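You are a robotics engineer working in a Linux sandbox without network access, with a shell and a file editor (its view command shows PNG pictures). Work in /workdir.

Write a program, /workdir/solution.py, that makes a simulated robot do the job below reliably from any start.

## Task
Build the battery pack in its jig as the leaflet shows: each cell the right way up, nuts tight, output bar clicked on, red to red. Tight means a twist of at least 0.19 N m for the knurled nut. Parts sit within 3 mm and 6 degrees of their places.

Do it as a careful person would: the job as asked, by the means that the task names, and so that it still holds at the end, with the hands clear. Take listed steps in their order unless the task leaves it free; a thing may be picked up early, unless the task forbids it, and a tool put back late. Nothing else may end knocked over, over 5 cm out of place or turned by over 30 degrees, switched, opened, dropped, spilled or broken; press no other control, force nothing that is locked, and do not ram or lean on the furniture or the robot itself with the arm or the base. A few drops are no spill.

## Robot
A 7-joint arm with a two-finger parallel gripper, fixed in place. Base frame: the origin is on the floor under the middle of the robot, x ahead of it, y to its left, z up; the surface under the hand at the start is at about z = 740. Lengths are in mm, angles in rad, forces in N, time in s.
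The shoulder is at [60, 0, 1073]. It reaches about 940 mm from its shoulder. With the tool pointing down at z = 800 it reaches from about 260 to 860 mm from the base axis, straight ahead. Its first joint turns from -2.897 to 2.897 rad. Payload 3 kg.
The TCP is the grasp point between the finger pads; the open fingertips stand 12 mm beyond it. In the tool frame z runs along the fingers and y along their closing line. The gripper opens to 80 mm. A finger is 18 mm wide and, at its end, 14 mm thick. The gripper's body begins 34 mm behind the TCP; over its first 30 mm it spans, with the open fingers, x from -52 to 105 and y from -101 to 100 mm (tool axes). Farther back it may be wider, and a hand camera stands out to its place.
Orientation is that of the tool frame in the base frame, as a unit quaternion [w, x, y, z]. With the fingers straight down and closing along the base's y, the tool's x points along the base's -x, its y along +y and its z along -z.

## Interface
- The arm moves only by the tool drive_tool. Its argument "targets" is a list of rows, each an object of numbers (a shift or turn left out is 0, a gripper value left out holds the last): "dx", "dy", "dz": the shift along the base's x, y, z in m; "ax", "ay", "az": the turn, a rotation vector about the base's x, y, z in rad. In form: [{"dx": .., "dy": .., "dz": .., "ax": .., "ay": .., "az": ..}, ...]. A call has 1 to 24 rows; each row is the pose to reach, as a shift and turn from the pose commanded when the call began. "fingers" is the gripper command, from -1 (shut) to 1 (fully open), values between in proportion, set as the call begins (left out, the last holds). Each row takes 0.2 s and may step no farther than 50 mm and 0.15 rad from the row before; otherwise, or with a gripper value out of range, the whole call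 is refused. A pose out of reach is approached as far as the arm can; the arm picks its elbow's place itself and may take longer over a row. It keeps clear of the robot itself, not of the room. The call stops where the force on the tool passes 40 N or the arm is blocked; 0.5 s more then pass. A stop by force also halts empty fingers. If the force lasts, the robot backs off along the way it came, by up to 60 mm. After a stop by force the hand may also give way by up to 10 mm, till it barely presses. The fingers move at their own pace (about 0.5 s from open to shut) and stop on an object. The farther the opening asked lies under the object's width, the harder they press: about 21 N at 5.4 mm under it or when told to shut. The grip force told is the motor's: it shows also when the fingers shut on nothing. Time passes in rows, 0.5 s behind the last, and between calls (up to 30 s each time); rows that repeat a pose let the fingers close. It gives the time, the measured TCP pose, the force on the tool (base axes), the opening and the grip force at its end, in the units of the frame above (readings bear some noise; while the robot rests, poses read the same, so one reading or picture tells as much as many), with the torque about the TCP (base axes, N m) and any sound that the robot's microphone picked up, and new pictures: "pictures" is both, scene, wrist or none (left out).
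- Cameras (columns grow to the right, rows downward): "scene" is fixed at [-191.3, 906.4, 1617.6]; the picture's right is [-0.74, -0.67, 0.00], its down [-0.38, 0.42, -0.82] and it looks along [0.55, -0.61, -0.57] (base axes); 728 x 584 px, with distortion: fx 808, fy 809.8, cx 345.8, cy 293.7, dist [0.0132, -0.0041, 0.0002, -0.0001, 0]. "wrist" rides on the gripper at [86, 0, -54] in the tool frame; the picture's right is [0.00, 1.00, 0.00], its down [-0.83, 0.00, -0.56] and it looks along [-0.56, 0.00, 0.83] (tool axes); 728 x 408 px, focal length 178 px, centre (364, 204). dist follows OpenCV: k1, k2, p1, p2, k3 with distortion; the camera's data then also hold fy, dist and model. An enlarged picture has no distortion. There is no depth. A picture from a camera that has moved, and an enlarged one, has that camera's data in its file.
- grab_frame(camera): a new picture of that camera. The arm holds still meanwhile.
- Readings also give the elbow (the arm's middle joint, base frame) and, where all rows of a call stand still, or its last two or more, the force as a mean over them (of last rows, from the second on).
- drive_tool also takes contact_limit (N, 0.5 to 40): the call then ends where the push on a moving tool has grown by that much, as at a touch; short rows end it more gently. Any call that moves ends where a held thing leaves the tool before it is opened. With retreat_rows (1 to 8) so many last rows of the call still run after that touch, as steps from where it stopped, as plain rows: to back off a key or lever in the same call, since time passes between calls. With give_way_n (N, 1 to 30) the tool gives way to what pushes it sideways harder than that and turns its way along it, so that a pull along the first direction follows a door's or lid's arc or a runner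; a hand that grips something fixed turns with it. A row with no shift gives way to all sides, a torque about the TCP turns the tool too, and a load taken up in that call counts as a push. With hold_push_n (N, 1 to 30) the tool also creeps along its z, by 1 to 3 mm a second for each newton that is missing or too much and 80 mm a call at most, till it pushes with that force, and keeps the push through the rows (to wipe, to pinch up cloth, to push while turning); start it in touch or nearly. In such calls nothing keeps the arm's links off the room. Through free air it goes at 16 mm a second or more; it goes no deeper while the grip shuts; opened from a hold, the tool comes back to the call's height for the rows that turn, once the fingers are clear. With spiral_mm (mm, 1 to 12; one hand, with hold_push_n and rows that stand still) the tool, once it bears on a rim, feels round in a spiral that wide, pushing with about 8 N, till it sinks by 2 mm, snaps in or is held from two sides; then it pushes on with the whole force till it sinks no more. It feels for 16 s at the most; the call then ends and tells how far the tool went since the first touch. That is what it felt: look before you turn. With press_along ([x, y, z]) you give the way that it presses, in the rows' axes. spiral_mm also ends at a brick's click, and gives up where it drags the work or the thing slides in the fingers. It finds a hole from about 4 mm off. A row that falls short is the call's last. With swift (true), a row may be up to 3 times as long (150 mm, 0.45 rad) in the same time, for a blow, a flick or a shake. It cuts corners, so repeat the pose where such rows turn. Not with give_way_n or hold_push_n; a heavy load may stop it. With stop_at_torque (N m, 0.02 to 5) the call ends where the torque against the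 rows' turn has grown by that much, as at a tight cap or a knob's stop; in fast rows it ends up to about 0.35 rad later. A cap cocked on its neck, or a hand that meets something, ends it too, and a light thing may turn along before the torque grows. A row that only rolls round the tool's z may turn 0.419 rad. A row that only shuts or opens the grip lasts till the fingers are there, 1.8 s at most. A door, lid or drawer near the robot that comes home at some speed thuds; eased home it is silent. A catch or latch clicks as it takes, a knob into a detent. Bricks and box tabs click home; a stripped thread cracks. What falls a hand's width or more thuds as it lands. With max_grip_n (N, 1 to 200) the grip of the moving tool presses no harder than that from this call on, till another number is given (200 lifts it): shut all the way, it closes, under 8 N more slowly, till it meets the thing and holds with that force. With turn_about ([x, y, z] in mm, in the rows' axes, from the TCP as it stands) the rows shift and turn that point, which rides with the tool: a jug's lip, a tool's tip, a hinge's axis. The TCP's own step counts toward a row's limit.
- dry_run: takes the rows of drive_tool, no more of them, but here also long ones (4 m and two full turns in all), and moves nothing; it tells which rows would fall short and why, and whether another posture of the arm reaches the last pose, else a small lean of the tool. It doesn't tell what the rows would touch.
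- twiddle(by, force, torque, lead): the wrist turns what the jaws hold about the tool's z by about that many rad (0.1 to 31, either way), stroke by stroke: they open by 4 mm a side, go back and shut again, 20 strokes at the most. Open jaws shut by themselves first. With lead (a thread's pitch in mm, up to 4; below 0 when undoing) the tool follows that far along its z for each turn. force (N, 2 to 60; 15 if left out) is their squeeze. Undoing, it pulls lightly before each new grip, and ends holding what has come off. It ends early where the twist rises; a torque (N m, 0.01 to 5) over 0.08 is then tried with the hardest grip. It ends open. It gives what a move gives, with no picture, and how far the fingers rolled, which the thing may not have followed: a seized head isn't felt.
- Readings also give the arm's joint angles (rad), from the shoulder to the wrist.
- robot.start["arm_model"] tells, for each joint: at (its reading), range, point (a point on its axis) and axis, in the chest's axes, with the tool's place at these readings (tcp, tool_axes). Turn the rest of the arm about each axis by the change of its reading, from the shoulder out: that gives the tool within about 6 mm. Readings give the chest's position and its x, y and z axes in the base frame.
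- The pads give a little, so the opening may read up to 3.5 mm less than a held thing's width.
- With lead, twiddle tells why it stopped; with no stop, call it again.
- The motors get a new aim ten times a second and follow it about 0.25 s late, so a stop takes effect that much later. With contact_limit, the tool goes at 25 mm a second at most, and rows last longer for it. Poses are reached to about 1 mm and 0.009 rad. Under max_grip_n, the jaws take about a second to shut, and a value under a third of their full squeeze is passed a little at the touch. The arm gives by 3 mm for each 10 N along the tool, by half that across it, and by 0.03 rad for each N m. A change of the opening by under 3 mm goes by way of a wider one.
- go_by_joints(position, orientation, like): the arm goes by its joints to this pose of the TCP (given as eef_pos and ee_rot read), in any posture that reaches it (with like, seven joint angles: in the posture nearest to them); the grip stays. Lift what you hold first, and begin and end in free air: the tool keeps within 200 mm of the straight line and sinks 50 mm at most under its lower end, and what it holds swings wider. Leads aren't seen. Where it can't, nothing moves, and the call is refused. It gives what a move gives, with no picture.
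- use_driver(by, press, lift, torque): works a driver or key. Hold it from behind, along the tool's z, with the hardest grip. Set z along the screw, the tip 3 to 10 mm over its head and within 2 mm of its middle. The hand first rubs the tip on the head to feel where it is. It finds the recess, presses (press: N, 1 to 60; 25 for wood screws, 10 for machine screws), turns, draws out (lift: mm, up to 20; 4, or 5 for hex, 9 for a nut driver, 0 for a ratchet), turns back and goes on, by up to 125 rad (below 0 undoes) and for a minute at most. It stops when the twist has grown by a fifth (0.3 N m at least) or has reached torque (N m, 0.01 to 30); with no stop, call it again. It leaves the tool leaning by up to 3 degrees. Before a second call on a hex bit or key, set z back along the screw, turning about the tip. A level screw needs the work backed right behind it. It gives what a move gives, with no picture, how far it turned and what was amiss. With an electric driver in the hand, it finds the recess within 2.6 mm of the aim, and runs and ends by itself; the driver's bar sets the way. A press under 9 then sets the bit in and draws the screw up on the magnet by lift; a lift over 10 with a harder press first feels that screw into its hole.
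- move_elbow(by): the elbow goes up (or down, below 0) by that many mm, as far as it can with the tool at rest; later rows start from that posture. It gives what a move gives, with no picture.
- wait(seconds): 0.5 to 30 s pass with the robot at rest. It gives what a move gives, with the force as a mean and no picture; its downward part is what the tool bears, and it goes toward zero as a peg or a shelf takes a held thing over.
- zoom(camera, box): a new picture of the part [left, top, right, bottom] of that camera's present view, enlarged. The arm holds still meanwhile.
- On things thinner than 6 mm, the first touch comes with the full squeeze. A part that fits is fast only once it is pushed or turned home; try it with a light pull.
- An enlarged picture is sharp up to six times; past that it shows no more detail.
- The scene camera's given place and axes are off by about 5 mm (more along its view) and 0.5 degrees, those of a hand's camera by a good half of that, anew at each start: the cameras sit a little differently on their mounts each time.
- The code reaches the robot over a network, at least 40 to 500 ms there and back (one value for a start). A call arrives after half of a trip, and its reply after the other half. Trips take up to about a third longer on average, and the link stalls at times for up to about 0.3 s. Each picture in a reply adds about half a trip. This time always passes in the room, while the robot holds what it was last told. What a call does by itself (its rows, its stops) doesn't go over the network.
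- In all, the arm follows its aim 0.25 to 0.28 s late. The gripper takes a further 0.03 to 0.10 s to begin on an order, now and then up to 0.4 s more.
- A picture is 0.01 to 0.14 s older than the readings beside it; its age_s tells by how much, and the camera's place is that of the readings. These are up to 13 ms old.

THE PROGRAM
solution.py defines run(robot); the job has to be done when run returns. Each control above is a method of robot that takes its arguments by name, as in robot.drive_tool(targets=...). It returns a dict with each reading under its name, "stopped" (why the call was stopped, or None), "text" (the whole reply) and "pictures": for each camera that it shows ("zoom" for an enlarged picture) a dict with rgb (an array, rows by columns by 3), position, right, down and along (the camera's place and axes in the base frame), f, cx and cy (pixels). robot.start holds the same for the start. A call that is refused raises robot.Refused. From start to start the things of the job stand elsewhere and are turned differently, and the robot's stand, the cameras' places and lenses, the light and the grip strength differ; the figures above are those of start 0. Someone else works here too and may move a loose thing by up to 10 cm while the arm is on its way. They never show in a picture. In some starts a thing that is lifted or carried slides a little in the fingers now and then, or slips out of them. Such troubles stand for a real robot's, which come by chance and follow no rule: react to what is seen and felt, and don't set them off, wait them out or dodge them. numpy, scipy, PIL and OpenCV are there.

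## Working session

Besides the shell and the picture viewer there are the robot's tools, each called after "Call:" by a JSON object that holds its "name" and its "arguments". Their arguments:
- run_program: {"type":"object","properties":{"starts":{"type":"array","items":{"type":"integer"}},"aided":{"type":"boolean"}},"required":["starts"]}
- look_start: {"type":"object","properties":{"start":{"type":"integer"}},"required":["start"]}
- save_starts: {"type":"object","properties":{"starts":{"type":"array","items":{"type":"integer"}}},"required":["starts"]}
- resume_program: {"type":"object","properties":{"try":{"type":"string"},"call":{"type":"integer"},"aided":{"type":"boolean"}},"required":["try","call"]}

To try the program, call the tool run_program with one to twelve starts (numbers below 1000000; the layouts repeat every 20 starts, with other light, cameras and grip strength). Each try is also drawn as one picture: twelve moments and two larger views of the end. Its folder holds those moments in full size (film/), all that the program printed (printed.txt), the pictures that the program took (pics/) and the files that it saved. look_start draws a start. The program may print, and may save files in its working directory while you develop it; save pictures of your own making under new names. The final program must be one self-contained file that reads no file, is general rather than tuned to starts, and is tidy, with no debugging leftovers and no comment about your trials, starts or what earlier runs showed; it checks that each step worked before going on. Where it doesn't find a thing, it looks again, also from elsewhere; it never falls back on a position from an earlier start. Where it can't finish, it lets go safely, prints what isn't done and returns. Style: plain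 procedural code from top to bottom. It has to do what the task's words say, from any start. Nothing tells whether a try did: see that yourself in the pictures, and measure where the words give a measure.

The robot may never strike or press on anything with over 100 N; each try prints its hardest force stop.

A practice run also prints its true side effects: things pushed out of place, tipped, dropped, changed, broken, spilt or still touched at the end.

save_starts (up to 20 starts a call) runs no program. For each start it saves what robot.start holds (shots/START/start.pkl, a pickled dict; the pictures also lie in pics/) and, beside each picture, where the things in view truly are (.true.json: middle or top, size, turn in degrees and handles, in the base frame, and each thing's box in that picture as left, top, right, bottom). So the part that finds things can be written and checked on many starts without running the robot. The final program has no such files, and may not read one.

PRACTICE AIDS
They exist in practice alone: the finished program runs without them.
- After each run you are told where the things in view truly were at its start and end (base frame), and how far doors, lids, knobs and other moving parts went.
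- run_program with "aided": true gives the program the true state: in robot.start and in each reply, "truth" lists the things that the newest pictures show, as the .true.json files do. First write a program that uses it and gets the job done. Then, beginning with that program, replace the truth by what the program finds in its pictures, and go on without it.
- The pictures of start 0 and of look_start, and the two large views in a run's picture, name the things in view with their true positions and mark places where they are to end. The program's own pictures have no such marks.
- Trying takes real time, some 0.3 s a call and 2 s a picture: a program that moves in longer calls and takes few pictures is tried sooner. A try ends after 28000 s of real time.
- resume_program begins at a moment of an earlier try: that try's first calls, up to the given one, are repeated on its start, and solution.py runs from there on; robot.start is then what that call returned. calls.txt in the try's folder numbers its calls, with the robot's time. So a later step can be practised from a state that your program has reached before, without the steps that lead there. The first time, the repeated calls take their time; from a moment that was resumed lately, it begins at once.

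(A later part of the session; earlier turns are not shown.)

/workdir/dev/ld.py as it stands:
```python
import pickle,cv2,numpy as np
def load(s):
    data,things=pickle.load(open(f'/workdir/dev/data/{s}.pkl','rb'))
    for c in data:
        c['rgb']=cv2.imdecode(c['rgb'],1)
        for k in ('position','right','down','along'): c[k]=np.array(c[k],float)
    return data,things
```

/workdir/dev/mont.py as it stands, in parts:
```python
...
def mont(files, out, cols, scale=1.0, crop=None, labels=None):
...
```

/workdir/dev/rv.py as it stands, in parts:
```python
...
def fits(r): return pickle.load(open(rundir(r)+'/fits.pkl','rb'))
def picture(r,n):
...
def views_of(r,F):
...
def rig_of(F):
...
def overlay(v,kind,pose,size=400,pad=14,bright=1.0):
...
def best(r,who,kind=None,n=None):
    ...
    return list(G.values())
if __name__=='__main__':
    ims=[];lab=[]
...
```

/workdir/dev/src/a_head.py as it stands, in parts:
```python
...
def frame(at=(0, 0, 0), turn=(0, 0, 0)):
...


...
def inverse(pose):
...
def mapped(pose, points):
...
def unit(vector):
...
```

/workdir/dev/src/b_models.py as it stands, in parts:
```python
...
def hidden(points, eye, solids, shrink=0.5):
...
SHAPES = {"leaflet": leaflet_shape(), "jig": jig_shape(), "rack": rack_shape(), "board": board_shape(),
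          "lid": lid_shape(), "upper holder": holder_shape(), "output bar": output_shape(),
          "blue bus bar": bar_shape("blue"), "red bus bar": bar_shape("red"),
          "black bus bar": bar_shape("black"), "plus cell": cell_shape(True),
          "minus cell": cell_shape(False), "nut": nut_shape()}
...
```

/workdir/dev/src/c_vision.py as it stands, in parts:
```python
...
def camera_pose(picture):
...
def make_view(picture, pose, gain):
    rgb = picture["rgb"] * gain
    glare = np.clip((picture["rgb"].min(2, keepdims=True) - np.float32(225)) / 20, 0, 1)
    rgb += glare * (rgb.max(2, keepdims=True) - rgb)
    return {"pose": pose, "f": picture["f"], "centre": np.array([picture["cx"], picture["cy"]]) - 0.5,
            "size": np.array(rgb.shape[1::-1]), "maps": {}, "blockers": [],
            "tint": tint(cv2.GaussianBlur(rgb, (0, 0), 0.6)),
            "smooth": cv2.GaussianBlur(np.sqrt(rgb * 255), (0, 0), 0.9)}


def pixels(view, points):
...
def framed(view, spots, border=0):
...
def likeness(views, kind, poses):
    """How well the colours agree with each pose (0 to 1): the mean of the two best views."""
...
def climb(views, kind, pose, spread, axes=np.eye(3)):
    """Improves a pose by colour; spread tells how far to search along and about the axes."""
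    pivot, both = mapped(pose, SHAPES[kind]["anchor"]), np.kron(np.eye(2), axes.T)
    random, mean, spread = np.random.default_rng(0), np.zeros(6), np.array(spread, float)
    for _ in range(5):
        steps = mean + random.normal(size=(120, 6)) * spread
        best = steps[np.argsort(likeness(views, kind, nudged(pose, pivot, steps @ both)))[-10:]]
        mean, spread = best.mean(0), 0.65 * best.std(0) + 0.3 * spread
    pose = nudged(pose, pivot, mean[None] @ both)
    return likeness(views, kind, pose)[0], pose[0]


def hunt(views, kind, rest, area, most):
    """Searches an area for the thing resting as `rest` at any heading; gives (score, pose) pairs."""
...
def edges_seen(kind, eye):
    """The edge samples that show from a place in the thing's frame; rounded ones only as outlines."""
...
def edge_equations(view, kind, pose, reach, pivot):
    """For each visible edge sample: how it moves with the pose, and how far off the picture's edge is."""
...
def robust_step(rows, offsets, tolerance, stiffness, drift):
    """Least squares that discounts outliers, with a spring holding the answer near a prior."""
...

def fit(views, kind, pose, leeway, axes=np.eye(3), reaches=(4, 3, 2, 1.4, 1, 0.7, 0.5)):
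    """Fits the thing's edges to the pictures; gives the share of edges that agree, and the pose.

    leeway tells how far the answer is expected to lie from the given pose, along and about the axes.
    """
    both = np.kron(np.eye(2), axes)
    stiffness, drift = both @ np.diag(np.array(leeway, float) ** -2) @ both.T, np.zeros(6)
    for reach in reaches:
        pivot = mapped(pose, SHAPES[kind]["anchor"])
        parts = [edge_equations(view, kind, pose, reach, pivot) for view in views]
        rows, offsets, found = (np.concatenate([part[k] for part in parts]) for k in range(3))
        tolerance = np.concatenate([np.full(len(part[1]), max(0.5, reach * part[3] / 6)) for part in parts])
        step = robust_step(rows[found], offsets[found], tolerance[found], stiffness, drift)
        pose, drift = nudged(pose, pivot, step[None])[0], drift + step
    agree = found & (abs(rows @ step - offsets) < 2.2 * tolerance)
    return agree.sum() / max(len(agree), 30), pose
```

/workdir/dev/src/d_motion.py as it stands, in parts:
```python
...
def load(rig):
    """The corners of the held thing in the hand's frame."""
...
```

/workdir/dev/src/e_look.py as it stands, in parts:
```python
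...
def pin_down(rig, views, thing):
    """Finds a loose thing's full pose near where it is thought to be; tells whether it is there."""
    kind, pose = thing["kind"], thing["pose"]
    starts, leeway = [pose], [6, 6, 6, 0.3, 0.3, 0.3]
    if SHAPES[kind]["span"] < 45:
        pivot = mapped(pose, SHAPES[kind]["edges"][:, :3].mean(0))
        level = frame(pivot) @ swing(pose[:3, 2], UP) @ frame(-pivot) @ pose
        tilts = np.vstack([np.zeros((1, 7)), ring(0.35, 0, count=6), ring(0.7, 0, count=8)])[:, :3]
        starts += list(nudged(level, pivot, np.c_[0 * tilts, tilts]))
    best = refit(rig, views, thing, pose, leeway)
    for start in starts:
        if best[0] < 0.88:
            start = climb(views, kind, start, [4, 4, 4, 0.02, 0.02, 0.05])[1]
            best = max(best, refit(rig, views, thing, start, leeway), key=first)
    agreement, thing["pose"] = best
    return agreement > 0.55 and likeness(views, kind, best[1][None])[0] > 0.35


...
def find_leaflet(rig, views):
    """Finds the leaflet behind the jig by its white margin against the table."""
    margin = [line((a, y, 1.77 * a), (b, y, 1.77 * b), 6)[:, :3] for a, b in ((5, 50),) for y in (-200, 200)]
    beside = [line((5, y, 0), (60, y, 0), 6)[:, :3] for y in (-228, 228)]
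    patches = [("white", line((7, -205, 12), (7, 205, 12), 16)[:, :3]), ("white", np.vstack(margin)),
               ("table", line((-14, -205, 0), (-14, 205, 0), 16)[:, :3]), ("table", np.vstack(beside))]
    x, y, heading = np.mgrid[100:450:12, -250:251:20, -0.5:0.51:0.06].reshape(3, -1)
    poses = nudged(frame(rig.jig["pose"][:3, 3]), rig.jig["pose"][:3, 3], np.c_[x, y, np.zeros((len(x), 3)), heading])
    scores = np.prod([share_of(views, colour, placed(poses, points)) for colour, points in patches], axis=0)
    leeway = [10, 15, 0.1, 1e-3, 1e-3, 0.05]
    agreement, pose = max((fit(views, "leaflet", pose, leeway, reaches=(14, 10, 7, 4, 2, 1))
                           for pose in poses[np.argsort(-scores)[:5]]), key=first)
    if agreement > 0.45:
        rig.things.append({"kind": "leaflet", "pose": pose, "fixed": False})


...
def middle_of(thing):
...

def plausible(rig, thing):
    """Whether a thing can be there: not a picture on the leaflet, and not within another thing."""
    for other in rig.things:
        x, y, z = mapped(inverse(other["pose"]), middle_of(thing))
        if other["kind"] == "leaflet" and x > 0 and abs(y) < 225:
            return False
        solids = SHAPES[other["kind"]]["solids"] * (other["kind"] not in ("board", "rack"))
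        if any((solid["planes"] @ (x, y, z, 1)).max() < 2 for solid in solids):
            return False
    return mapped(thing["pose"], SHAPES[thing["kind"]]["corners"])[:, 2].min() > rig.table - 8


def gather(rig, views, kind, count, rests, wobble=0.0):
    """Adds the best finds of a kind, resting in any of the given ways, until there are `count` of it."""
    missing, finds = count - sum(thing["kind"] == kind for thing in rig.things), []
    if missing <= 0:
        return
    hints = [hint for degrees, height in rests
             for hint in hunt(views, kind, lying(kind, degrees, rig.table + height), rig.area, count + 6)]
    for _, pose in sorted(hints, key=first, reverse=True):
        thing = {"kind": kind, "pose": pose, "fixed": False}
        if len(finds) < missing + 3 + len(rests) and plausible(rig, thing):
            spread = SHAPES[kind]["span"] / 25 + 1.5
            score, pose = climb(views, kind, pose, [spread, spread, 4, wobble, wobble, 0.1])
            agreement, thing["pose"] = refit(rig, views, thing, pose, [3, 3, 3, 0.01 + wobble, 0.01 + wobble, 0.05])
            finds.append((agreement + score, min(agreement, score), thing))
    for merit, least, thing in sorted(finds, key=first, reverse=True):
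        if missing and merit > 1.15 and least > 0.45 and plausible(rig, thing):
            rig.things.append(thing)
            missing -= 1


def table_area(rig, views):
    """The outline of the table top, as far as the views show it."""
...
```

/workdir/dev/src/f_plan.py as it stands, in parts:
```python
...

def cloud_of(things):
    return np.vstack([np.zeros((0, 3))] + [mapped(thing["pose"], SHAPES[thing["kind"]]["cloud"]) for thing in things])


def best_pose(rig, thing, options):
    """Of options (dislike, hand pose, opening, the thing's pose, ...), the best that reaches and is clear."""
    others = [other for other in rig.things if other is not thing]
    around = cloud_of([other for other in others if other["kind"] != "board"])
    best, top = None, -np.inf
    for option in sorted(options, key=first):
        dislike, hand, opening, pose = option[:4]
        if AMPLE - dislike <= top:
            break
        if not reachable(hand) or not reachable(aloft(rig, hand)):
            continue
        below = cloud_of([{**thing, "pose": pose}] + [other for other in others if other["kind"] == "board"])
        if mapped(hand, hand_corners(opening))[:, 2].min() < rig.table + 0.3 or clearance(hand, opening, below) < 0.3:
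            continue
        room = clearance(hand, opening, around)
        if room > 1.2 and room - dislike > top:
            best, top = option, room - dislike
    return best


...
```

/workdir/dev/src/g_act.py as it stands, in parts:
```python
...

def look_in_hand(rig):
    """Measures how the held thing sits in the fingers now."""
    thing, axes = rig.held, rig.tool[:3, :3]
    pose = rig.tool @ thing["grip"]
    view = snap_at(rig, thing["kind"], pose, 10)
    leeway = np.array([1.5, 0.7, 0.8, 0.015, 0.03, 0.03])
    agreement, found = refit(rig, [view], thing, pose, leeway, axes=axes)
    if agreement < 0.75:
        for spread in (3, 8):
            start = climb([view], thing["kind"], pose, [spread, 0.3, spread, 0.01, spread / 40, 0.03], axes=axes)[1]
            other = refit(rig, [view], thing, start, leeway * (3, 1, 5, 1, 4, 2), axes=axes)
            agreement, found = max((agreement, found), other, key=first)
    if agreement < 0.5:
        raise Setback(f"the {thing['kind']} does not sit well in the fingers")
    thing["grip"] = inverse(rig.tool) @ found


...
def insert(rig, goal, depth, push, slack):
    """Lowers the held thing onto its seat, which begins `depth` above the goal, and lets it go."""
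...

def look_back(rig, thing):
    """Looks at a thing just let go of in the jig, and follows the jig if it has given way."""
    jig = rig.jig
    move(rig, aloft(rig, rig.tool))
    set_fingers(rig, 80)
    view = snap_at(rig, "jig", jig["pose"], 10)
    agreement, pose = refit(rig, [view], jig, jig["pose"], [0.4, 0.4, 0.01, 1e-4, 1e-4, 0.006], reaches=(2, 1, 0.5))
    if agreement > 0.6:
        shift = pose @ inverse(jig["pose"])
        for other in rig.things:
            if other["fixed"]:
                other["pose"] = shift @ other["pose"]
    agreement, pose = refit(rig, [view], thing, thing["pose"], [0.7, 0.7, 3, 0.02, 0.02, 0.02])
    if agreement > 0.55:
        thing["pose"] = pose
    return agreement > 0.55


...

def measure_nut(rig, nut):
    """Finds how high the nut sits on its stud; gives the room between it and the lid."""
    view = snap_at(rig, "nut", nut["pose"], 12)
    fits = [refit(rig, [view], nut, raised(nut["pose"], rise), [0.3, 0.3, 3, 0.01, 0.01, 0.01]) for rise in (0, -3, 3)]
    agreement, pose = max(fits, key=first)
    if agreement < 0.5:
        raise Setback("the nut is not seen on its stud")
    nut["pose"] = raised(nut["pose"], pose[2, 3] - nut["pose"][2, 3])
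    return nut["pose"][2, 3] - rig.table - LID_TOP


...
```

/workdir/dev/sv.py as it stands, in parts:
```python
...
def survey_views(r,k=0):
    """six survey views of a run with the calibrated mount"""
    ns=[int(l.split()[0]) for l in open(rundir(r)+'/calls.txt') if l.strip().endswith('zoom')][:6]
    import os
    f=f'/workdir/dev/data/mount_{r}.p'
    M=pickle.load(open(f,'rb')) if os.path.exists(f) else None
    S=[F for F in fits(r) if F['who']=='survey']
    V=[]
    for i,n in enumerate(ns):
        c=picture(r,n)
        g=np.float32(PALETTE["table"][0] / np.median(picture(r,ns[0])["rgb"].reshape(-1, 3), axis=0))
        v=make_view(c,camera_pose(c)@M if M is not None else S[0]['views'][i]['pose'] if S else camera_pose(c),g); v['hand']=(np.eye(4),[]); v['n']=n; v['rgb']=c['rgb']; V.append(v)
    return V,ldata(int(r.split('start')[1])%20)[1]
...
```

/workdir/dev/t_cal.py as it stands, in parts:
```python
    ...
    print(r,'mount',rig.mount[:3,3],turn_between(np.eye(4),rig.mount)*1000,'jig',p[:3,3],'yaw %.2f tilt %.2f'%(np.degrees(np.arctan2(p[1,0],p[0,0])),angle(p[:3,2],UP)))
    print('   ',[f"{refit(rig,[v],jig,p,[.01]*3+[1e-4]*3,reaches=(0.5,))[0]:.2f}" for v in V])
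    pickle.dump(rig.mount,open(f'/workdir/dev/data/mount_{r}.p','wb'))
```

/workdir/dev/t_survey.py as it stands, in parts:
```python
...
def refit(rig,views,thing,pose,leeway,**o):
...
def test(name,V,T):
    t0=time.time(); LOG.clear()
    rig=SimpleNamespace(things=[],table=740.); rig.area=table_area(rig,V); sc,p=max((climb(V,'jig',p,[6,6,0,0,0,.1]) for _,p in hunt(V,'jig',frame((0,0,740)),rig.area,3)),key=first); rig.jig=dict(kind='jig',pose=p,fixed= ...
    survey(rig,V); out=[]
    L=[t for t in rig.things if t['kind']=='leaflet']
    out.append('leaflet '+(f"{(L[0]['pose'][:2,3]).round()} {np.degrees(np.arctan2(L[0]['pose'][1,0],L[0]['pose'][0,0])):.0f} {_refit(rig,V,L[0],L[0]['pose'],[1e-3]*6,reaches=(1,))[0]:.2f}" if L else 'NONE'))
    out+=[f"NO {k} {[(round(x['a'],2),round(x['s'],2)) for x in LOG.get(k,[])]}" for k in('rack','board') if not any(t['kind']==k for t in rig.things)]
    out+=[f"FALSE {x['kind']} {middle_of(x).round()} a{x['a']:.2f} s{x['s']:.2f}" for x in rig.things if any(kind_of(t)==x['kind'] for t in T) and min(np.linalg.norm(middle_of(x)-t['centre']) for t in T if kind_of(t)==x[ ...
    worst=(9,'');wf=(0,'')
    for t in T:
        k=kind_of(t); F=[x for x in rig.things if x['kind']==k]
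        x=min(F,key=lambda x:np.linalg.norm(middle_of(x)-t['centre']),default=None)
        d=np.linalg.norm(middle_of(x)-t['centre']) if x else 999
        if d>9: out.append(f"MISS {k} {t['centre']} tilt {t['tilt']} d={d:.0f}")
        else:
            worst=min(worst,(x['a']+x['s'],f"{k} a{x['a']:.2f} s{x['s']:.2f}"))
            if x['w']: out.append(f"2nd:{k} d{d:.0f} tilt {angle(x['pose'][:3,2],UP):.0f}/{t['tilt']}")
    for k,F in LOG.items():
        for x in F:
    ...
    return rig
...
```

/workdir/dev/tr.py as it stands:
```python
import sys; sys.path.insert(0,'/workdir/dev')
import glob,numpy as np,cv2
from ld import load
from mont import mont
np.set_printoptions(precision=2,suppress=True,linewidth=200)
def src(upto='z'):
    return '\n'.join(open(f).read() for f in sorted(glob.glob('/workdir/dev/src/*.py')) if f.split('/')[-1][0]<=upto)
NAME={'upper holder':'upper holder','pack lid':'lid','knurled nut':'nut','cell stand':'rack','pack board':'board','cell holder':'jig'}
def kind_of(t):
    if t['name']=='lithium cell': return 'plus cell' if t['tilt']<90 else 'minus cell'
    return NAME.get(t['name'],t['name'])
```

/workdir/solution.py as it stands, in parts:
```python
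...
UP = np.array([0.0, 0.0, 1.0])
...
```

```bash
cd /workdir; export OMP_NUM_THREADS=1; python3 - <<'EOF'
p='dev/src/c_vision.py'; s=open(p).read()
s=s.replace("axes=np.eye(3), reaches=(4, 3, 2, 1.4, 1, 0.7, 0.5)):","axes=np.eye(3), search=4):")
s=s.replace("    for reach in reaches:\n","    for reach in np.geomspace(search, 0.5, 1 + round(2 * np.log2(2 * search))):\n")
s=s.replace("leeway tells how far the answer is expected to lie from the given pose, along and about the axes.\n","leeway tells how far the answer is expected to lie from the given pose, along and about the axes,\n    and search how far aside the edges are looked for.\n")
open(p,'w').write(s)
p='dev/src/e_look.py'; s=open(p).read()
s=s.replace("reaches=(14, 10, 7, 4, 2, 1))","search=16)")
s=s.replace('''            agreement, thing["pose"] = refit(rig, views, thing, pose, [3, 3, 3, 0.01 + wobble, 0.01 + wobble, 0.05])
''','''            leeway = [2 * spread, 2 * spread, 3, 0.01 + wobble, 0.01 + wobble, 0.05]
            agreement, thing["pose"] = refit(rig, views, thing, pose, leeway, search=2 * spread)
''')
a=s.index('def plausible('); b=s.index('def gather(')
s=s[:a]+'''def plausible(rig, thing):
    """Whether a thing can be there: not a picture on the leaflet, and not within another thing."""
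    middle = middle_of(thing)
    body = 0.7 * cloud_of([thing]) + 0.3 * middle
    for other in rig.things:
        back = inverse(other["pose"])
        x, y, _ = mapped(back, middle)
        if other["kind"] == "leaflet" and x > 0 and abs(y) < 225:
            return False
        points = np.insert(mapped(back, [middle] if other["fixed"] else body), 3, 1, axis=1)
        solids = [] if other["kind"] in ("board", "rack") else SHAPES[other["kind"]]["solids"]
        if any((points @ solid["planes"].T).max(1).min() < 0 for solid in solids):
            return False
    return body[:, 2].min() > rig.table - 5


'''+s[b:]
s=s.replace('''def plausible(''','''def cloud_of(things):
    clouds = [mapped(thing["pose"], SHAPES[thing["kind"]]["cloud"]) for thing in things]
    return np.vstack([np.zeros((0, 3)), *clouds])


def plausible(''')
s=s.replace('mapped(pose, SHAPES[kind]["edges"][:, :3].mean(0))','mapped(pose, SHAPES[kind]["anchor"])')
open(p,'w').write(s)
p='dev/src/f_plan.py'; s=open(p).read()
a=s.index('def cloud_of('); b=s.index('def best_pose(')
s=s[:a]+s[b:]
open(p,'w').write(s)
p='dev/src/g_act.py'; s=open(p).read()
s=s.replace("reaches=(2, 1, 0.5)","search=2")
open(p,'w').write(s)
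p='dev/t_survey.py'; s=open(p).read()
s=s.replace("reaches=(1,)","search=0.5").replace("(round(x['a'],2),round(x['s'],2))","(int(x['a']*100),int(x['s']*100))")
open(p,'w').write(s)
EOF
sed -i 's/reaches=(0.5,)/search=0.5/' dev/t_cal.py
(python3 dev/t_survey.py 019_start0 019_start1 019_start2 6 7 8 9 10 11 12 > /tmp/a.txt 2>&1 &  python3 dev/t_survey.py 019_start3 019_start4 019_start5 13 14 15 16 17 18 19 > /tmp/b.txt 2>&1; wait); cat /tmp/a.txt /tmp/b.txt | cut -c1-420
```

```text
019_start0 jig 0.83 [620. 126.] 90 12s n=20 leaflet [859. 147.] -2 0.87 FALSE nut [616.  13. 746.] a0.45 s0.79 MISS nut [629.0, -308.0, 751.0] tilt 38 d=100 | worst plus cell a0.81 s0.75 | false nut a0.32 s0.85
019_start1 jig 0.90 [669.  70.] 90 17s n=19 leaflet [922.  13.] -1 0.93 NO board [(27, 68), (20, 59), (24, 65), (16, 56), (15, 50)] 2nd:nut d6 tilt 41/35 | worst plus cell a0.83 s0.65 | false nut a0.77 s0.92
019_start2 jig 0.87 [620.  71.] 90 9s n=19 leaflet [863.  47.] -1 0.93 NO board [(34, 72), (18, 64), (15, 57), (14, 59), (16, 51)] | worst red bus bar a0.68 s0.72 | false nut a0.34 s0.86
6 jig 0.87 [570. 122.] 90 19s n=16 leaflet [805. 148.] -3 0.76 NO board [(17, 73), (14, 61), (40, 58), (17, 60), (15, 59)] MISS plus cell [356.0, 271.0, 775.0] tilt 0 d=148 MISS red bus bar [402.0, -241.0, 753.0] tilt 0 d=999 MISS blue bus bar [394.0, -51.0, 753.0] tilt 0 d=999 | worst minus cell a0.77 s0.68 | false plus cell a0.94 s0.40
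7 jig 0.73 [620. 183.] 90 12s n=19 leaflet [814.  57.] -9 0.93 MISS plus cell [522.0, 514.0, 775.0] tilt 0 d=144 | worst plus cell a0.77 s0.53 | false nut a0.43 s0.79
8 jig 0.88 [672.  71.] 90 4s n=20 leaflet [894. 132.] 6 0.90 | worst red bus bar a0.74 s0.72 | false nut a0.29 s0.84
9 jig 0.89 [568.  71.] 90 26s n=13 leaflet [774.  67.] -1 0.79 NO board [] FALSE upper holder [692. 110. 747.] a0.46 s0.77 FALSE nut [611.  99. 755.] a0.61 s0.86 FALSE nut [612.  41. 751.] a0.58 s0.87 MISS plus cell [448.0, 121.0, 775.0] tilt 0 d=287 MISS upper holder [685.0, 87.0, 749.0] tilt 0 d=24 MISS red bus bar [380.0, -293.0, 753.0] tilt 0 d=999 MISS blue bus bar [495.0, -106.0, 759.0] tilt 0 d=999 MISS black 
10 jig 0.87 [567. 171.] 91 23s n=17 leaflet [785. 175.] 8 0.81 NO board [(21, 75), (18, 62), (15, 56), (14, 54), (20, 51)] FALSE nut [567.  67. 755.] a0.49 s0.79 FALSE black bus bar [920. -43. 841.] a0.63 s0.66 MISS plus cell [477.0, 533.0, 775.0] tilt 0 d=211 MISS upper holder [372.0, 277.0, 749.0] tilt 0 d=999 MISS black bus bar [403.0, -35.0, 753.0] tilt 0 d=524 MISS nut [444.0, -266.0, 747.0] tilt 0 d=220 | worst
11 jig 0.83 [615. 169.] 90 13s n=10 leaflet [857. 157.] -1 0.92 NO rack [(22, 54), (47, 55)] NO board [(33, 75), (9, 65), (18, 62), (11, 59), (14, 61)] FALSE plus cell [636. 400. 763.] a0.77 s0.46 FALSE upper holder [796. 458. 775.] a0.49 s0.71 MISS plus cell [461.0, 415.0, 775.0] tilt 0 d=176 MISS plus cell [638.0, 424.0, 780.0] tilt 0 d=30 MISS minus cell [580.0, 469.0, 780.0] tilt 180 d=999 MISS minus cell [634.0,
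12 jig 0.84 [617. 171.] 91 8s n=20 leaflet [851. 265.] 2 0.95 2nd:plus cell d8 tilt 9/0 2nd:blue bus bar d8 tilt 1/0 | worst blue bus bar a0.99 s0.45 | false nut a0.43 s0.78
019_start3 jig 0.86 [667. 220.] 90 11s n=20 leaflet [900. 328.] -5 0.75 | worst output bar a0.65 s0.69 | false nut a0.42 s0.82
019_start4 jig 0.88 [619. 120.] 90 9s n=20 leaflet [815. 190.] -1 0.88 | worst plus cell a0.87 s0.58 | false nut a0.30 s0.85
019_start5 jig 0.89 [619. 120.] 90 9s n=19 leaflet [862. 191.] 3 0.87 NO board [(39, 76), (22, 68), (18, 67), (18, 57), (15, 60)] | worst plus cell a0.84 s0.67 | false nut a0.40 s0.85
13 jig 0.87 [665. 118.] 90 19s n=18 leaflet [902.  47.] -1 0.86 FALSE nut [616. 140. 771.] a0.71 s0.88 MISS red bus bar [465.0, -267.0, 753.0] tilt 0 d=999 MISS blue bus bar [461.0, 9.0, 753.0] tilt 0 d=999 MISS nut [700.0, -295.0, 751.0] tilt 41 d=95 | worst plus cell a0.54 s0.72 | false nut a0.49 s0.87
14 jig 0.86 [568.  73.] 89 21s n=16 leaflet [796.  41.] -3 0.91 NO board [(18, 74), (18, 67), (17, 69), (29, 58), (14, 55)] MISS plus cell [383.0, 363.0, 775.0] tilt 0 d=155 MISS red bus bar [341.0, -248.0, 753.0] tilt 0 d=999 MISS blue bus bar [416.0, -103.0, 753.0] tilt 0 d=999 | worst plus cell a0.70 s0.58 | false nut a0.36 s0.77
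15 jig 0.84 [620. 168.] 90 21s n=18 leaflet [858. 262.] -5 0.70 FALSE plus cell [449. 463. 753.] a0.71 s0.55 MISS plus cell [445.0, 471.0, 775.0] tilt 0 d=24 MISS red bus bar [411.0, -106.0, 753.0] tilt 0 d=999 MISS black bus bar [440.0, 45.0, 753.0] tilt 0 d=999 | worst plus cell a0.85 s0.56 | false black bus bar a0.53 s0.55
16 jig 0.87 [568. 120.] 90 12s n=19 leaflet [803. 109.] 1 0.82 MISS plus cell [518.0, 564.0, 775.0] tilt 0 d=176 | worst plus cell a0.81 s0.48 | false nut a0.37 s0.81
Traceback (most recent call last):
  File "/workdir/dev/t_survey.py", line 34, in <module>
    test(a,*(survey_views(a) if 'start' in a else layout_views(int(a))))
    ~~~~^^^^^^^^^^^^^^^^^^^^^^^^^^^^^^^^^^^^^^^^^^^^^^^^^^^^^^^^^^^^^^^^
  File "/workdir/dev/t_survey.py", line 25, in test
    worst=min(worst,(x['a']+x['s'],f"{k} a{x['a']:.2f} s{x['s']:.2f}"))
                     ~^^^^^
KeyError: 'a'
```

```bash
cd /workdir; export OMP_NUM_THREADS=1; python3 - <<'EOF'
import sys; sys.path.insert(0,'dev')
from sv import *
for r in ('019_start1','019_start5'):
    V,T=survey_views(r); rig=SimpleNamespace(things=[],table=740.); rig.area=table_area(rig,V)
    old=[F for F in fits(r) if F['kind']=='board'][:1]
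    for F in old: print('old',F['pose'][:3,3],np.degrees(np.arctan2(F['pose'][1,0],F['pose'][0,0])),F['agree'],likeness(V,'board',F['pose'][None]))
    for sc,p in hunt(V,'board',frame((0,0,740)),rig.area,3):
        s2,q=climb(V,'board',p,[8,8,4,0,0,.1]); a,f=fit(V,'board',q,[16,16,3,.01,.01,.05],search=16)
        y=lambda p:f'{p[:3,3].round()} {np.degrees(np.arctan2(p[1,0],p[0,0])):.0f}'
        print(f'{sc:.2f}',y(p),f'{s2:.2f}',y(q),f'{a:.2f}',y(f))
    p=frame((0,0,740))
EOF
```

```text
old [ 733.38 -231.5   739.57] 91.0831111245814 0.8634538152610441 [0.69]
0.66 [ 705. -238.  740.] 75 0.69 [ 712. -240.  738.] 79 0.28 [ 714. -240.  737.] 81
0.57 [ 691. -359.  740.] 105 0.60 [ 705. -355.  732.] 100 0.17 [ 700. -357.  730.] 102
0.49 [ 780. -291.  740.] 165 0.66 [ 748. -276.  726.] 172 0.24 [ 747. -274.  723.] 174
old [ 688.11 -170.7   740.62] 101.30542364456423 0.21673003802281368 [0.67]
0.72 [ 707. -182.  740.] 165 0.76 [ 692. -176.  731.] 172 0.41 [ 692. -172.  736.] 172
0.62 [ 618. -131.  740.] 15 0.68 [ 619. -145.  742.] 20 0.22 [ 620. -149.  741.] 20
0.59 [ 637. -265.  740.] 120 0.68 [ 650. -231.  732.] 118 0.19 [ 648. -223.  733.] 117
```

```bash
cd /workdir; export OMP_NUM_THREADS=1; cat > dev/t_dims.py <<'EOF'
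import sys,os; sys.path.insert(0,'/workdir/dev')
from rv import *
import rv
def cases(kind,runs,whos):
    for r in runs:
        f=f'/workdir/dev/data/mount_{r}.p'; M=pickle.load(open(f,'rb')) if os.path.exists(f) else None
        for who in whos:
            for F in best(r,who,kind):
                if F['agree']<0.6 or (who=='pick' and len(F['views'])<3) or (who=='look_back' and F['kind']!=kind): continue
                V=views_of(r,F); pose=F['pose']
                for v in V:
                    if M is not None:
                        new=camera_pose(picture(r,v['n']))@M
                        if len(V)==1: pose=new@inverse(v['pose'])@pose
                        v['pose']=new
                rig=rig_of(F); a,p=refit(rig,V,dict(kind=kind),pose,[3,3,3,.05,.05,.05] if len(V)>1 else F['leeway'],**{k:x for k,x in F['o'].items() if k=='axes'})
                yield r,who,V,p,a
def analyse(kind,runs,whos):
    model=SHAPES[kind]; G=model['groups']; full=model['edges']; C=list(cases(kind,runs,whos)); n=len(G)
    print(kind,len(C),{w:round(float(np.mean([c[4] for c in C if c[1]==w] or [0])),2) for w in whos})
    A=[];B=[];stat=np.zeros((n,3))
    for ci,(r,who,V,p,a) in enumerate(C):
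        piv=mapped(p,model['anchor'])
        for gi,g in enumerate(G):
            for v in V:
                model['edges']=np.vstack([g,g]) if len(g)<14 else g
                rows,off,found,scale=edge_equations(v,kind,p,1.0,piv)
                if not len(rows): continue
                # recover sample geometry
                eye=v['pose'][:3,3]; S=edges_seen(kind,mapped(inverse(p),eye)); P=mapped(p,S[:,:3]); vis=framed(v,pixels(v,P),4)
                for place,solids in v['blockers']:
                    vis&=~hidden(mapped(inverse(place),P),mapped(inverse(place),eye),solids,-0.7)
                S=S[vis]; c=g[:,:3].mean(0); t=S[:,3:6]
                if abs(t[0,2])>0.9: out=unit((S[:,:3]-c)*(1,1,0))
                else:
                    out=np.cross(t,UP); sg=np.sign(((S[:,:3]-c)*out).sum(1)+1e-6*(S[:,:3]*out).sum(1)); out=out*sg[:,None]
                pull=rows[:,:3]@p[:3,:3]
                J=np.zeros((len(S),2*n+6*len(C))); J[:,2*gi]=(pull*out).sum(1); J[:,2*gi+1]=pull[:,2]; J[:,2*n+6*ci:2*n+6*ci+6]=rows
                A.append(J[found]); B.append(off[found]); stat[gi]+=(len(S),found.sum(),(found&(abs(off)<1.1)).sum())
        model['edges']=full
    A=np.vstack(A);B=np.concatenate(B)
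    lee=np.concatenate([[0.7]*(2*n)]+[[1,1,1,.02,.02,.02] if len(c[2])>1 else [.7,.7,.7,.01,.01,.01] for c in C])
    x=robust_step(A,B,0.7,np.diag(lee**-2.),np.zeros(len(lee)))
    for gi,g in enumerate(G):
        if stat[gi,0]: print(f'  g{gi} z {g[:,2].min():.1f}-{g[:,2].max():.1f} ext {np.abs(g[:,:2]-g[:,:2].mean(0)).max(0).round(1)} at {g[:,:2].mean(0).round()} rnd {g[0,6]} n {stat[gi,0]:.0f} found {stat[gi,1]/stat[gi,0]:.2f} agree {stat[gi,2]/stat[gi,0]:.2f}  dr {x[2*gi]:+.2f} dz {x[2*gi+1]:+.2f}')
if __name__=='__main__':
    runs=sys.argv[1].split(',')
    for k in sys.argv[2:]: analyse(k,runs,('pick','look_in_hand','look_back','measure_nut'))
EOF
R=019_start0,019_start5,019_start2,019_start1; (python3 dev/t_dims.py $R "plus cell" "nut" "red bus bar" "lid" > /tmp/a.txt 2>&1 &  python3 dev/t_dims.py $R "minus cell" "blue bus bar" "black bus bar" "output bar" > /tmp/b.txt 2>&1; wait); cat /tmp/a.txt /tmp/b.txt | cut -c1-200
```

```text
plus cell 44 {'pick': 0.82, 'look_in_hand': 0.87, 'look_back': 0.88, 'measure_nut': 0.0}
  g0 z 69.5-69.5 ext [10. 10.] at [ 0. -0.] rnd 0.0 n 2347 found 0.98 agree 0.79  dr +0.06 dz +0.07
  g1 z 69.5-69.5 ext [4.8 4.8] at [-0. -0.] rnd 0.0 n 1632 found 1.00 agree 0.88  dr -0.01 dz -0.18
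  g2 z 18.9-62.1 ext [0. 0.] at [0. 0.] rnd 10.45 n 1992 found 1.00 agree 0.85  dr +0.04 dz -0.00
nut 33 {'pick': 0.79, 'look_in_hand': 0.95, 'look_back': 0.81, 'measure_nut': 0.8}
  g0 z 15.0-15.0 ext [11.8 11.8] at [-0. -0.] rnd 0.0 n 1610 found 0.99 agree 0.86  dr -0.07 dz +0.02
  g1 z 15.0-15.0 ext [3.3 3.3] at [-0.  0.] rnd 0.0 n 960 found 1.00 agree 0.99  dr +0.01 dz +0.00
  g2 z 4.0-4.0 ext [12.3 12.3] at [-0. -0.] rnd 0.0 n 541 found 0.98 agree 0.43  dr +0.04 dz -0.20
  g3 z 6.0-13.0 ext [0. 0.] at [0. 0.] rnd 12.5 n 1184 found 1.00 agree 0.29  dr +0.23 dz -0.00
red bus bar 6 {'pick': 0.82, 'look_in_hand': 0.69, 'look_back': 0.94, 'measure_nut': 0.0}
  g0 z 4.8-4.8 ext [10.8 30.8] at [ 0. -0.] rnd 1.2 n 340 found 1.00 agree 0.78  dr -0.20 dz +0.30
  g1 z 0.7-0.7 ext [11.1 31.1] at [ 0. -0.] rnd 0.7 n 180 found 0.99 agree 0.85  dr -0.08 dz -0.33
  g2 z 27.0-27.0 ext [4.5 4.5] at [-0.  0.] rnd 0.0 n 320 found 1.00 agree 0.93  dr -0.03 dz -0.17
  g3 z 10.6-21.4 ext [0. 0.] at [0. 0.] rnd 5.9 n 256 found 1.00 agree 0.83  dr +0.12 dz +0.00
  g4 z 6.0-6.0 ext [5.8 5.8] at [ -0. -20.] rnd 0.0 n 128 found 1.00 agree 0.95  dr -0.18 dz +0.54
  g5 z 6.0-6.0 ext [5.8 5.8] at [-0. 20.] rnd 0.0 n 240 found 1.00 agree 0.60  dr -0.22 dz +0.72
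lid 6 {'pick': 0.95, 'look_in_hand': 0.94, 'look_back': 0.95, 'measure_nut': 0.0}
  g0 z 0.0-0.0 ext [96. 36.] at [0. 0.] rnd 0.0 n 250 found 0.97 agree 0.75  dr -0.07 dz +0.01
  g1 z 5.0-5.0 ext [96. 36.] at [0. 0.] rnd 0.0 n 897 found 0.99 agree 0.99  dr +0.03 dz -0.00
  g2 z 5.0-5.0 ext [6.9 6.9] at [-40.  -0.] rnd 0.0 n 199 found 1.00 agree 0.97  dr -0.03 dz +0.02
  g3 z 5.0-5.0 ext [6.9 6.9] at [-0. -0.] rnd 0.0 n 206 found 1.00 agree 0.98  dr -0.07 dz -0.05
  g4 z 5.0-5.0 ext [6.9 6.9] at [40. -0.] rnd 0.0 n 210 found 1.00 agree 0.97  dr -0.10 dz -0.05
  g5 z 5.0-5.0 ext [3.2 3.2] at [-82.  -0.] rnd 0.0 n 192 found 1.00 agree 0.98  dr +0.01 dz +0.08
  g6 z 5.0-5.0 ext [3.2 3.2] at [82. -0.] rnd 0.0 n 144 found 1.00 agree 0.99  dr -0.13 dz -0.08
minus cell 49 {'pick': 0.9, 'look_in_hand': 0.98, 'look_back': 0.75, 'measure_nut': 0.0}
  g0 z 70.0-70.0 ext [10. 10.] at [ 0. -0.] rnd 0.0 n 2886 found 1.00 agree 0.75  dr +0.02 dz -0.04
  g1 z 70.0-70.0 ext [8.8 8.8] at [-0. -0.] rnd 0.0 n 2970 found 1.00 agree 0.95  dr +0.02 dz -0.04
  g2 z 18.9-62.1 ext [0. 0.] at [0. 0.] rnd 10.45 n 2462 found 1.00 agree 0.91  dr +0.09 dz +0.00
blue bus bar 6 {'pick': 0.89, 'look_in_hand': 0.93, 'look_back': 0.97, 'measure_nut': 0.0}
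  g0 z 4.8-4.8 ext [23.8 30.8] at [-0.  0.] rnd 1.2 n 472 found 0.99 agree 0.90  dr +0.14 dz +0.03
  g1 z 0.7-0.7 ext [24.1 31.1] at [ 0. -0.] rnd 0.7 n 262 found 1.00 agree 0.93  dr -0.01 dz -0.07
  g2 z 27.0-27.0 ext [4.5 4.5] at [-0.  0.] rnd 0.0 n 316 found 1.00 agree 0.89  dr -0.07 dz -0.22
  g3 z 10.6-21.4 ext [0. 0.] at [0. 0.] rnd 5.9 n 256 found 1.00 agree 0.91  dr -0.12 dz +0.00
black bus bar 11 {'pick': 0.86, 'look_in_hand': 0.79, 'look_back': 0.87, 'measure_nut': 0.0}
  g0 z 4.8-4.8 ext [10.8 30.8] at [ 0. -0.] rnd 1.2 n 741 found 1.00 agree 0.85  dr -0.24 dz +0.47
  g1 z 0.7-0.7 ext [11.1 31.1] at [ 0. -0.] rnd 0.7 n 449 found 1.00 agree 0.78  dr -0.20 dz -0.14
  g2 z 27.0-27.0 ext [4.5 4.5] at [-0.  0.] rnd 0.0 n 669 found 1.00 agree 0.88  dr -0.02 dz -0.11
  g3 z 10.6-21.4 ext [0. 0.] at [0. 0.] rnd 5.9 n 576 found 1.00 agree 0.91  dr +0.12 dz -0.00
  g4 z 6.0-6.0 ext [5.8 1.5] at [ -0. -20.] rnd 0.0 n 352 found 1.00 agree 0.82  dr -0.18 dz +0.73
  g5 z 6.0-6.0 ext [5.8 1.5] at [-0. 20.] rnd 0.0 n 504 found 1.00 agree 0.70  dr -0.19 dz +0.80
output bar 6 {'pick': 0.93, 'look_in_hand': 0.83, 'look_back': 0.96, 'measure_nut': 0.0}
  g1 z 21.0-21.0 ext [43.4  0. ] at [ -0. -13.] rnd 0.0 n 188 found 1.00 agree 0.99  dr -0.09 dz -0.04
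  g2 z 0.0-0.0 ext [43.4  0. ] at [-0. 13.] rnd 0.0 n 80 found 1.00 agree 0.60  dr -0.18 dz -0.28
  g3 z 21.0-21.0 ext [43.4  0. ] at [-0. 13.] rnd 0.0 n 190 found 1.00 agree 0.94  dr -0.10 dz -0.03
  g4 z 0.0-0.0 ext [0. 5.] at [-54.  -0.] rnd 0.0 n 72 found 1.00 agree 1.00  dr -0.08 dz -0.11
  g5 z 21.0-21.0 ext [0. 5.] at [-54.  -0.] rnd 0.0 n 120 found 1.00 agree 1.00  dr -0.05 dz -0.15
  g6 z 0.0-0.0 ext [0. 5.] at [54. -0.] rnd 0.0 n 24 found 1.00 agree 1.00  dr -0.11 dz -0.03
  g7 z 21.0-21.0 ext [0. 5.] at [54. -0.] rnd 0.0 n 120 found 1.00 agree 0.85  dr -0.01 dz -0.22
  g8 z 22.3-22.3 ext [7.9 7.9] at [-40.  -0.] rnd 0.0 n 240 found 1.00 agree 0.97  dr -0.05 dz +0.10
  g9 z 22.3-22.3 ext [7.9 7.9] at [40. -0.] rnd 0.0 n 240 found 1.00 agree 0.89  dr +0.02 dz +0.22
  g10 z 28.5-28.5 ext [8.5 4.8] at [ 0. -0.] rnd 0.0 n 240 found 1.00 agree 0.89  dr +0.08 dz +0.62
```

```bash
cd /workdir; export OMP_NUM_THREADS=1; python3 - <<'EOF'
import sys; sys.path.insert(0,'dev')
from rv import *
ims=[]
for r,who,k in (('019_start0','pick',0),('019_start0','pick',2),('019_start5','look_in_hand',0),('019_start5','measure_nut',1),('019_start5','pin_down',0),('019_start0','pin_down',1)):
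    F=best(r,who,'nut')[k]; v=views_of(r,F)[0]
    ims.append(overlay(v,'nut',F['pose'],420,pad=25))
mont(ims,'dev/m1.png',3,1.0)
EOF
```

```text
(no output)
```

View /workdir/dev/m1.png

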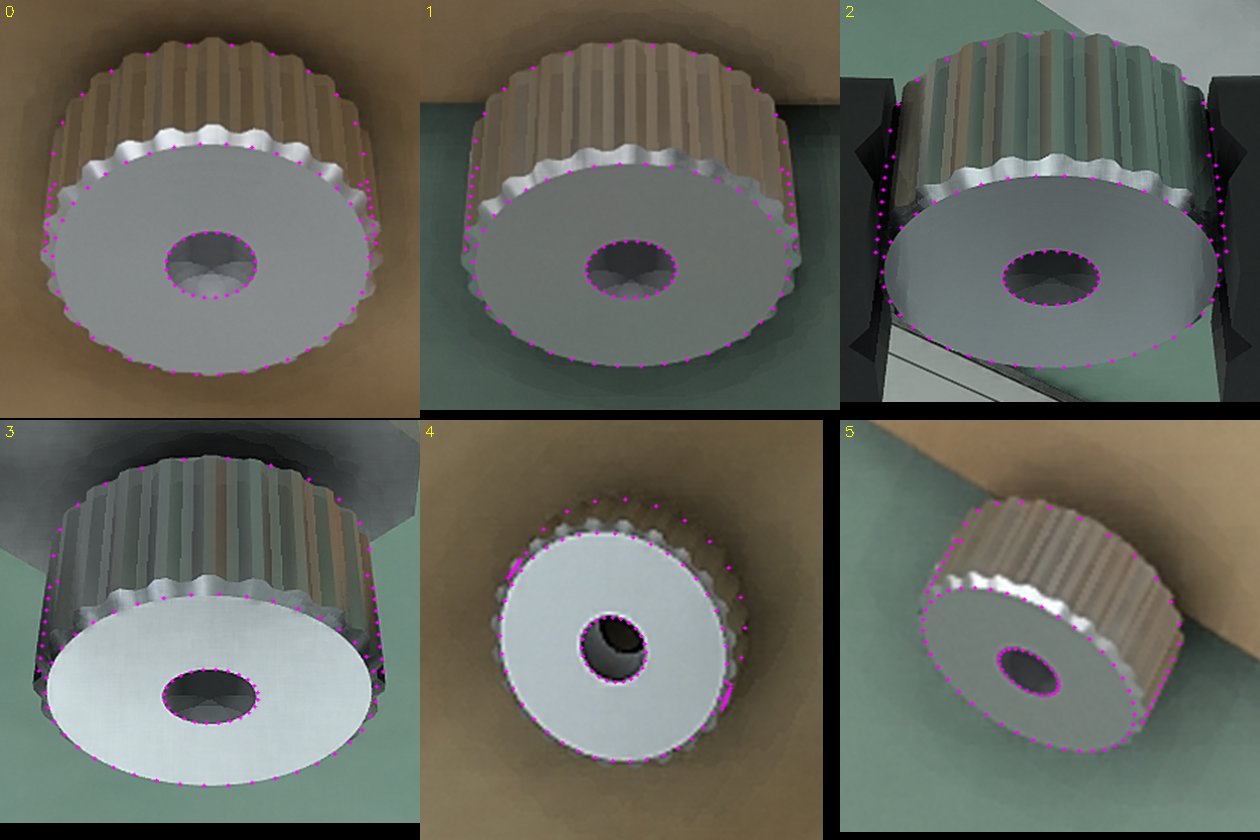

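```bash
cd /workdir; for s in 0 5; do grep -h "\. twidd\|measure_nut ->" runs/019_start$s/log.txt | cut -c1-330 | sed "s/'lead': 1//; s/fingers rolled/rolled/"; echo; done; grep -h "heard" runs/019_start[05]/log.txt | cut -c1-200; tail -32 runs/019_start5/log.txt | cut -c1-220
```

```text
[402 728s] measure_nut -> 5.69 (0.9s)
[412 802s]     . twidd 0 {'by': 31.0, 'force': 15, 'torque': 0.3, } [619.7, 37.5, 849.6] F [0.4, 0.7, -0.5] gap 38.2 rolled: 18.85|strokes: 7
[413 802s] measure_nut -> 3.50 (1.7s)
[420 870s]     . twidd 0 {'by': 18.818220671090067, 'force': 15, 'torque': 0.3, } [618.8, 38.3, 845.8] F [0.3, -0.1, 0.1] gap 38.2 rolled: 15.359|strokes: 6
[421 870s] measure_nut -> 1.12 (1.8s)
[428 904s]     . twidd 0 {'by': 3.8722126884328665, 'force': 15, 'torque': 0.3, } [619.3, 38.6, 844.7] F [0.1, 0.4, -0.1] gap 38.6 rolled: 3.875|strokes: 3
[429 904s] measure_nut -> -0.16 (1.1s)
[464 1026s]     . twidd 0 {'by': 31.0, 'force': 15, 'torque': 0.3, } [619.9, 202.4, 848.2] F [0.8, 0.4, -0.6] gap 37.7 rolled: 18.85|strokes: 7
[465 1026s] measure_nut -> 3.13 (2.2s)
[472 1102s]     . twidd 0 {'by': 31.0, 'force': 15, 'torque': 0.3, } [619.8, 201.8, 845.2] F [-0.3, 0.3, 0.1] gap 37.7 rolled: 18.5|strokes: 7
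[473 1102s] measure_nut -> -0.05 (1.7s)
[480 1175s]     . twidd 0 {'by': 31.0, 'force': 15, 'torque': 0.3, } [620.9, 202.5, 847.8] F [-0.4, 0.1, -1.0] gap 39.3 rolled: 15.359|strokes: 6
[481 1175s] measure_nut -> -0.16 (1.9s)
[488 1230s]     . twidd 0 {'by': 31.0, 'force': 15, 'torque': 0.3, } [621.2, 202.3, 848.0] F [-1.0, 0.2, 0.8] gap 38.5 rolled: 7.069|strokes: 5|stopped: it turns too hard, or the strokes slip, at about 0.28 N m
[489 1230s] measure_nut -> 0.04 (1.3s)
[497 1290s]     . twidd 0 {'by': 31.0, 'force': 15, 'torque': 0.3, } [618.8, 38.7, 847.5] F [0.3, 0.5, 0.0] gap 38.4 rolled: 8.988|strokes: 6|stopped: the twist at the wrist rose to the torque asked for
[498 1290s] measure_nut -> -0.78 (1.1s)
[508 1371s]     . twidd 0 {'by': 31.0, 'force': 15, 'torque': 0.3, } [620.9, 202.1, 847.6] F [-0.5, 0.2, -0.1] gap 38.7 rolled: 17.628|strokes: 7
[509 1371s] measure_nut -> -0.35 (1.8s)
[516 1445s]     . twidd 0 {'by': 31.0, 'force': 15, 'torque': 0.3, } [620.0, 201.8, 846.3] F [0.6, 0.2, 0.6] gap 38.7 rolled: 15.359|strokes: 6
[517 1445s] measure_nut -> -0.31 (2.0s)
[524 1518s]     . twidd 0 {'by': 31.0, 'force': 15, 'torque': 0.3, } [620.7, 202.3, 847.8] F [-0.1, -0.1, -0.2] gap 38.7 rolled: 15.359|strokes: 6
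[525 1518s] measure_nut -> -0.23 (1.2s)
[532 1590s]     . twidd 0 {'by': 31.0, 'force': 15, 'torque': 0.3, } [620.4, 202.3, 846.3] F [0.0, -0.3, -0.4] gap 38.7 rolled: 15.359|strokes: 6
[533 1590s] measure_nut -> -0.03 (1.3s)
[540 1664s]     . twidd 0 {'by': 31.0, 'force': 15, 'torque': 0.3, } [620.7, 202.6, 847.5] F [0.1, -0.2, -0.1] gap 37.8 rolled: 14.172|strokes: 7|stopped: the twist at the wrist rose to the torque asked for
[541 1664s] measure_nut -> 0.29 (2.1s)

[382 735s] measure_nut -> 5.89 (1.1s)
[388 809s]     . twidd 0 {'by': 31.0, 'force': 15, 'torque': 0.3, } [619.2, 37.8, 850.4] F [0.5, 0.4, -0.2] gap 38.6 rolled: 18.85|strokes: 7
[389 809s] measure_nut -> 3.66 (1.7s)
[396 879s]     . twidd 0 {'by': 19.829300026845758, 'force': 15, 'torque': 0.3, } [618.5, 37.8, 847.7] F [0.4, -0.2, 0.2] gap 38.5 rolled: 15.359|strokes: 6
[397 879s] measure_nut -> 0.96 (1.6s)
[469 1069s]     . twidd 0 {'by': 31.0, 'force': 15, 'torque': 0.3, } [619.3, 201.2, 850.2] F [-0.4, -0.4, -0.1] gap 38.5 rolled: 18.675|strokes: 7
[470 1069s] measure_nut -> 3.75 (1.9s)
[472 1134s]     . twidd 0 {'by': 31.0, 'force': 15, 'torque': 0.3, } [619.7, 201.9, 848.2] F [-0.1, 0.1, -0.5] gap 38.5 rolled: 16.232|strokes: 6
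[473 1134s] measure_nut -> 1.11 (1.8s)
[477 1182s]     . twidd 0 {'by': 31.0, 'force': 15, 'torque': 0.3, } [619.6, 201.5, 847.7] F [-0.6, 0.0, 0.1] gap 38.5 rolled: 4.102|strokes: 5|stopped: the twist at the wrist rose to the torque asked for
[478 1182s] measure_nut -> -0.17 (1.4s)
[486 1233s]     . twidd 0 {'by': 31.0, 'force': 15, 'torque': 0.3, } [619.1, 37.9, 847.7] F [0.3, 0.0, -0.2] gap 38.4 rolled: 4.346|strokes: 6|stopped: the twist at the wrist rose to the torque asked for
[487 1233s] measure_nut -> -0.00 (2.0s)
[494 1270s]     . twidd 0 {'by': 31.0, 'force': 15, 'torque': 0.3, } [620.9, 201.6, 846.1] F [-0.8, 1.3, 0.3] gap 38.8 rolled: 2.304|strokes: 4|stopped: the twist at the wrist rose to the torque asked for
[495 1270s] measure_nut -> 0.26 (1.3s)

[556 1695s]     . drive 13 {'contact_limit': 14} [620.1, 119.9, 852.8] F [-0.3, 0.8, 0.3] gap 26.0 heard: snap|stopped in row 13: the force on the tool changed by as much as was asked; the commanded p
[514 1305s]     . drive 14 {'contact_limit': 14} [620.0, 119.9, 850.9] F [0.3, -0.3, 1.5] gap 25.5 heard: snap|stopped in row 14: the force on the tool changed by as much as was asked; the commanded p
[502 1284s]     . drive 4 {'fingers': -0.050000000000000044} [695.4, -51.0, 805.0] F [0.5, 0.1, 0.1] gap 38.8 
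[503 1286s]     . drive 9 {'contact_limit': 5} [693.4, -52.0, 767.3] F [0.1, 0.7, 0.0] gap 38.8 
[504 1288s]     . drive 2 {} [694.7, -50.8, 764.7] F [-0.7, -0.6, 0.5] gap 38.8 
[504 1288s]   settled 1 [ 0.4 -0.3 -0. ] [4. 3. 1.]
[505 1289s]     . drive 4 {'fingers': -1.0} [694.6, -50.8, 764.7] F [0.3, -0.3, -0.5] gap 25.5 
[506 1291s]     . drive 7 {'contact_limit': 20} [694.6, -49.4, 790.7] F [-0.1, 0.4, -0.3] gap 25.5 
[506 1291s] plan_place
[506 1291s] plan_place -> [619.5 120.4 850.8] twist 78 lean 0 (0.0s)
[506 1291s] insert 16 14 1.5
[507 1295s]     . drive 13 {} [619.0, 118.6, 899.0] F [-0.5, 0.3, -0.1] gap 25.5 
[507 1295s] look_in_hand
[508 1295s]   fit look_in_hand [508] output bar 0.81 moved [-0.  -0.   0.1] [ 0.2 -0.1 -0. ] [619.  118.7 880.1] tilt 0.3 yaw 89.7 err [-0.   0.7 -0.4] true tilt 1 yaw -90.0 
[508 1295s] look_in_hand -> [-0.11  0.01 18.88] (1.2s)
[509 1296s]     . drive 2 {} [619.2, 121.1, 899.6] F [0.7, 0.2, -0.6] gap 25.5 
[509 1296s]   settled 1 [-0.3  0.6 -0.3] [ 6. -1.  2.]
[510 1298s]     . drive 7 {'contact_limit': 5} [621.6, 122.3, 870.1] F [0.4, 0.6, 0.1] gap 25.5 
[511 1300s]     . drive 2 {} [619.3, 120.1, 870.6] F [1.0, -0.6, -0.4] gap 25.5 
[512 1301s]     . drive 2 {} [620.0, 120.4, 870.0] F [0.2, 0.1, -0.3] gap 25.5 
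[513 1302s]     . drive 2 {} [619.4, 120.3, 869.9] F [-0.4, 0.1, -1.0] gap 25.5 
[513 1302s]   settled 3 [-0.1 -0.2  0.1] [ 4. -3.  2.]
[514 1305s]     . drive 14 {'contact_limit': 14} [620.0, 119.9, 850.9] F [0.3, -0.3, 1.5] gap 25.5 heard: snap|stopped in row 14: the force on the tool changed by as much as was asked; the commanded pose now lies on the 
[514 1305s]   height 0.14 off [ 0.35 -0.57]
[514 1305s]   height 0.14 off [ 0.35 -0.57]
[515 1307s]     . drive 4 {'fingers': -0.17500000000000004} [620.0, 119.8, 850.9] F [0.0, -0.5, 0.0] gap 32.9 
[516 1309s]     . drive 7 {'contact_limit': 10} [619.5, 120.3, 875.4] F [0.7, -0.2, 0.6] gap 32.9 
[516 1309s] look_back output bar
[517 1310s]     . drive 2 {} [620.8, 121.4, 901.9] F [1.2, 0.0, -0.4] gap 32.9 
[518 1312s]     . drive 4 {'fingers': 1.0} [620.8, 121.3, 901.9] F [0.1, -0.6, 0.2] gap 80.2 
[519 1312s]   fit look_back [519] jig 0.00 moved [0. 0. 0.] [0. 0. 0.] [619.4 120.6 739.9] tilt 0.0 yaw 90.0  
[519 1312s]   fit look_back [519] output bar 0.98 moved [-0.1  0.1  0.1] [-0.1 -0.1 -0.1] [619.7 120.1 832.1] tilt 0.3 yaw 89.7 err [-0.2  0.1 -0.4] true tilt 0 yaw -90.0 
[519 1312s]   seated True [ 0.2 -0.4  0.2]
[520 1314s]     . drive 5 {} [623.2, 119.6, 1001.1] F [1.3, 0.1, -0.7] gap 80.2 
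```

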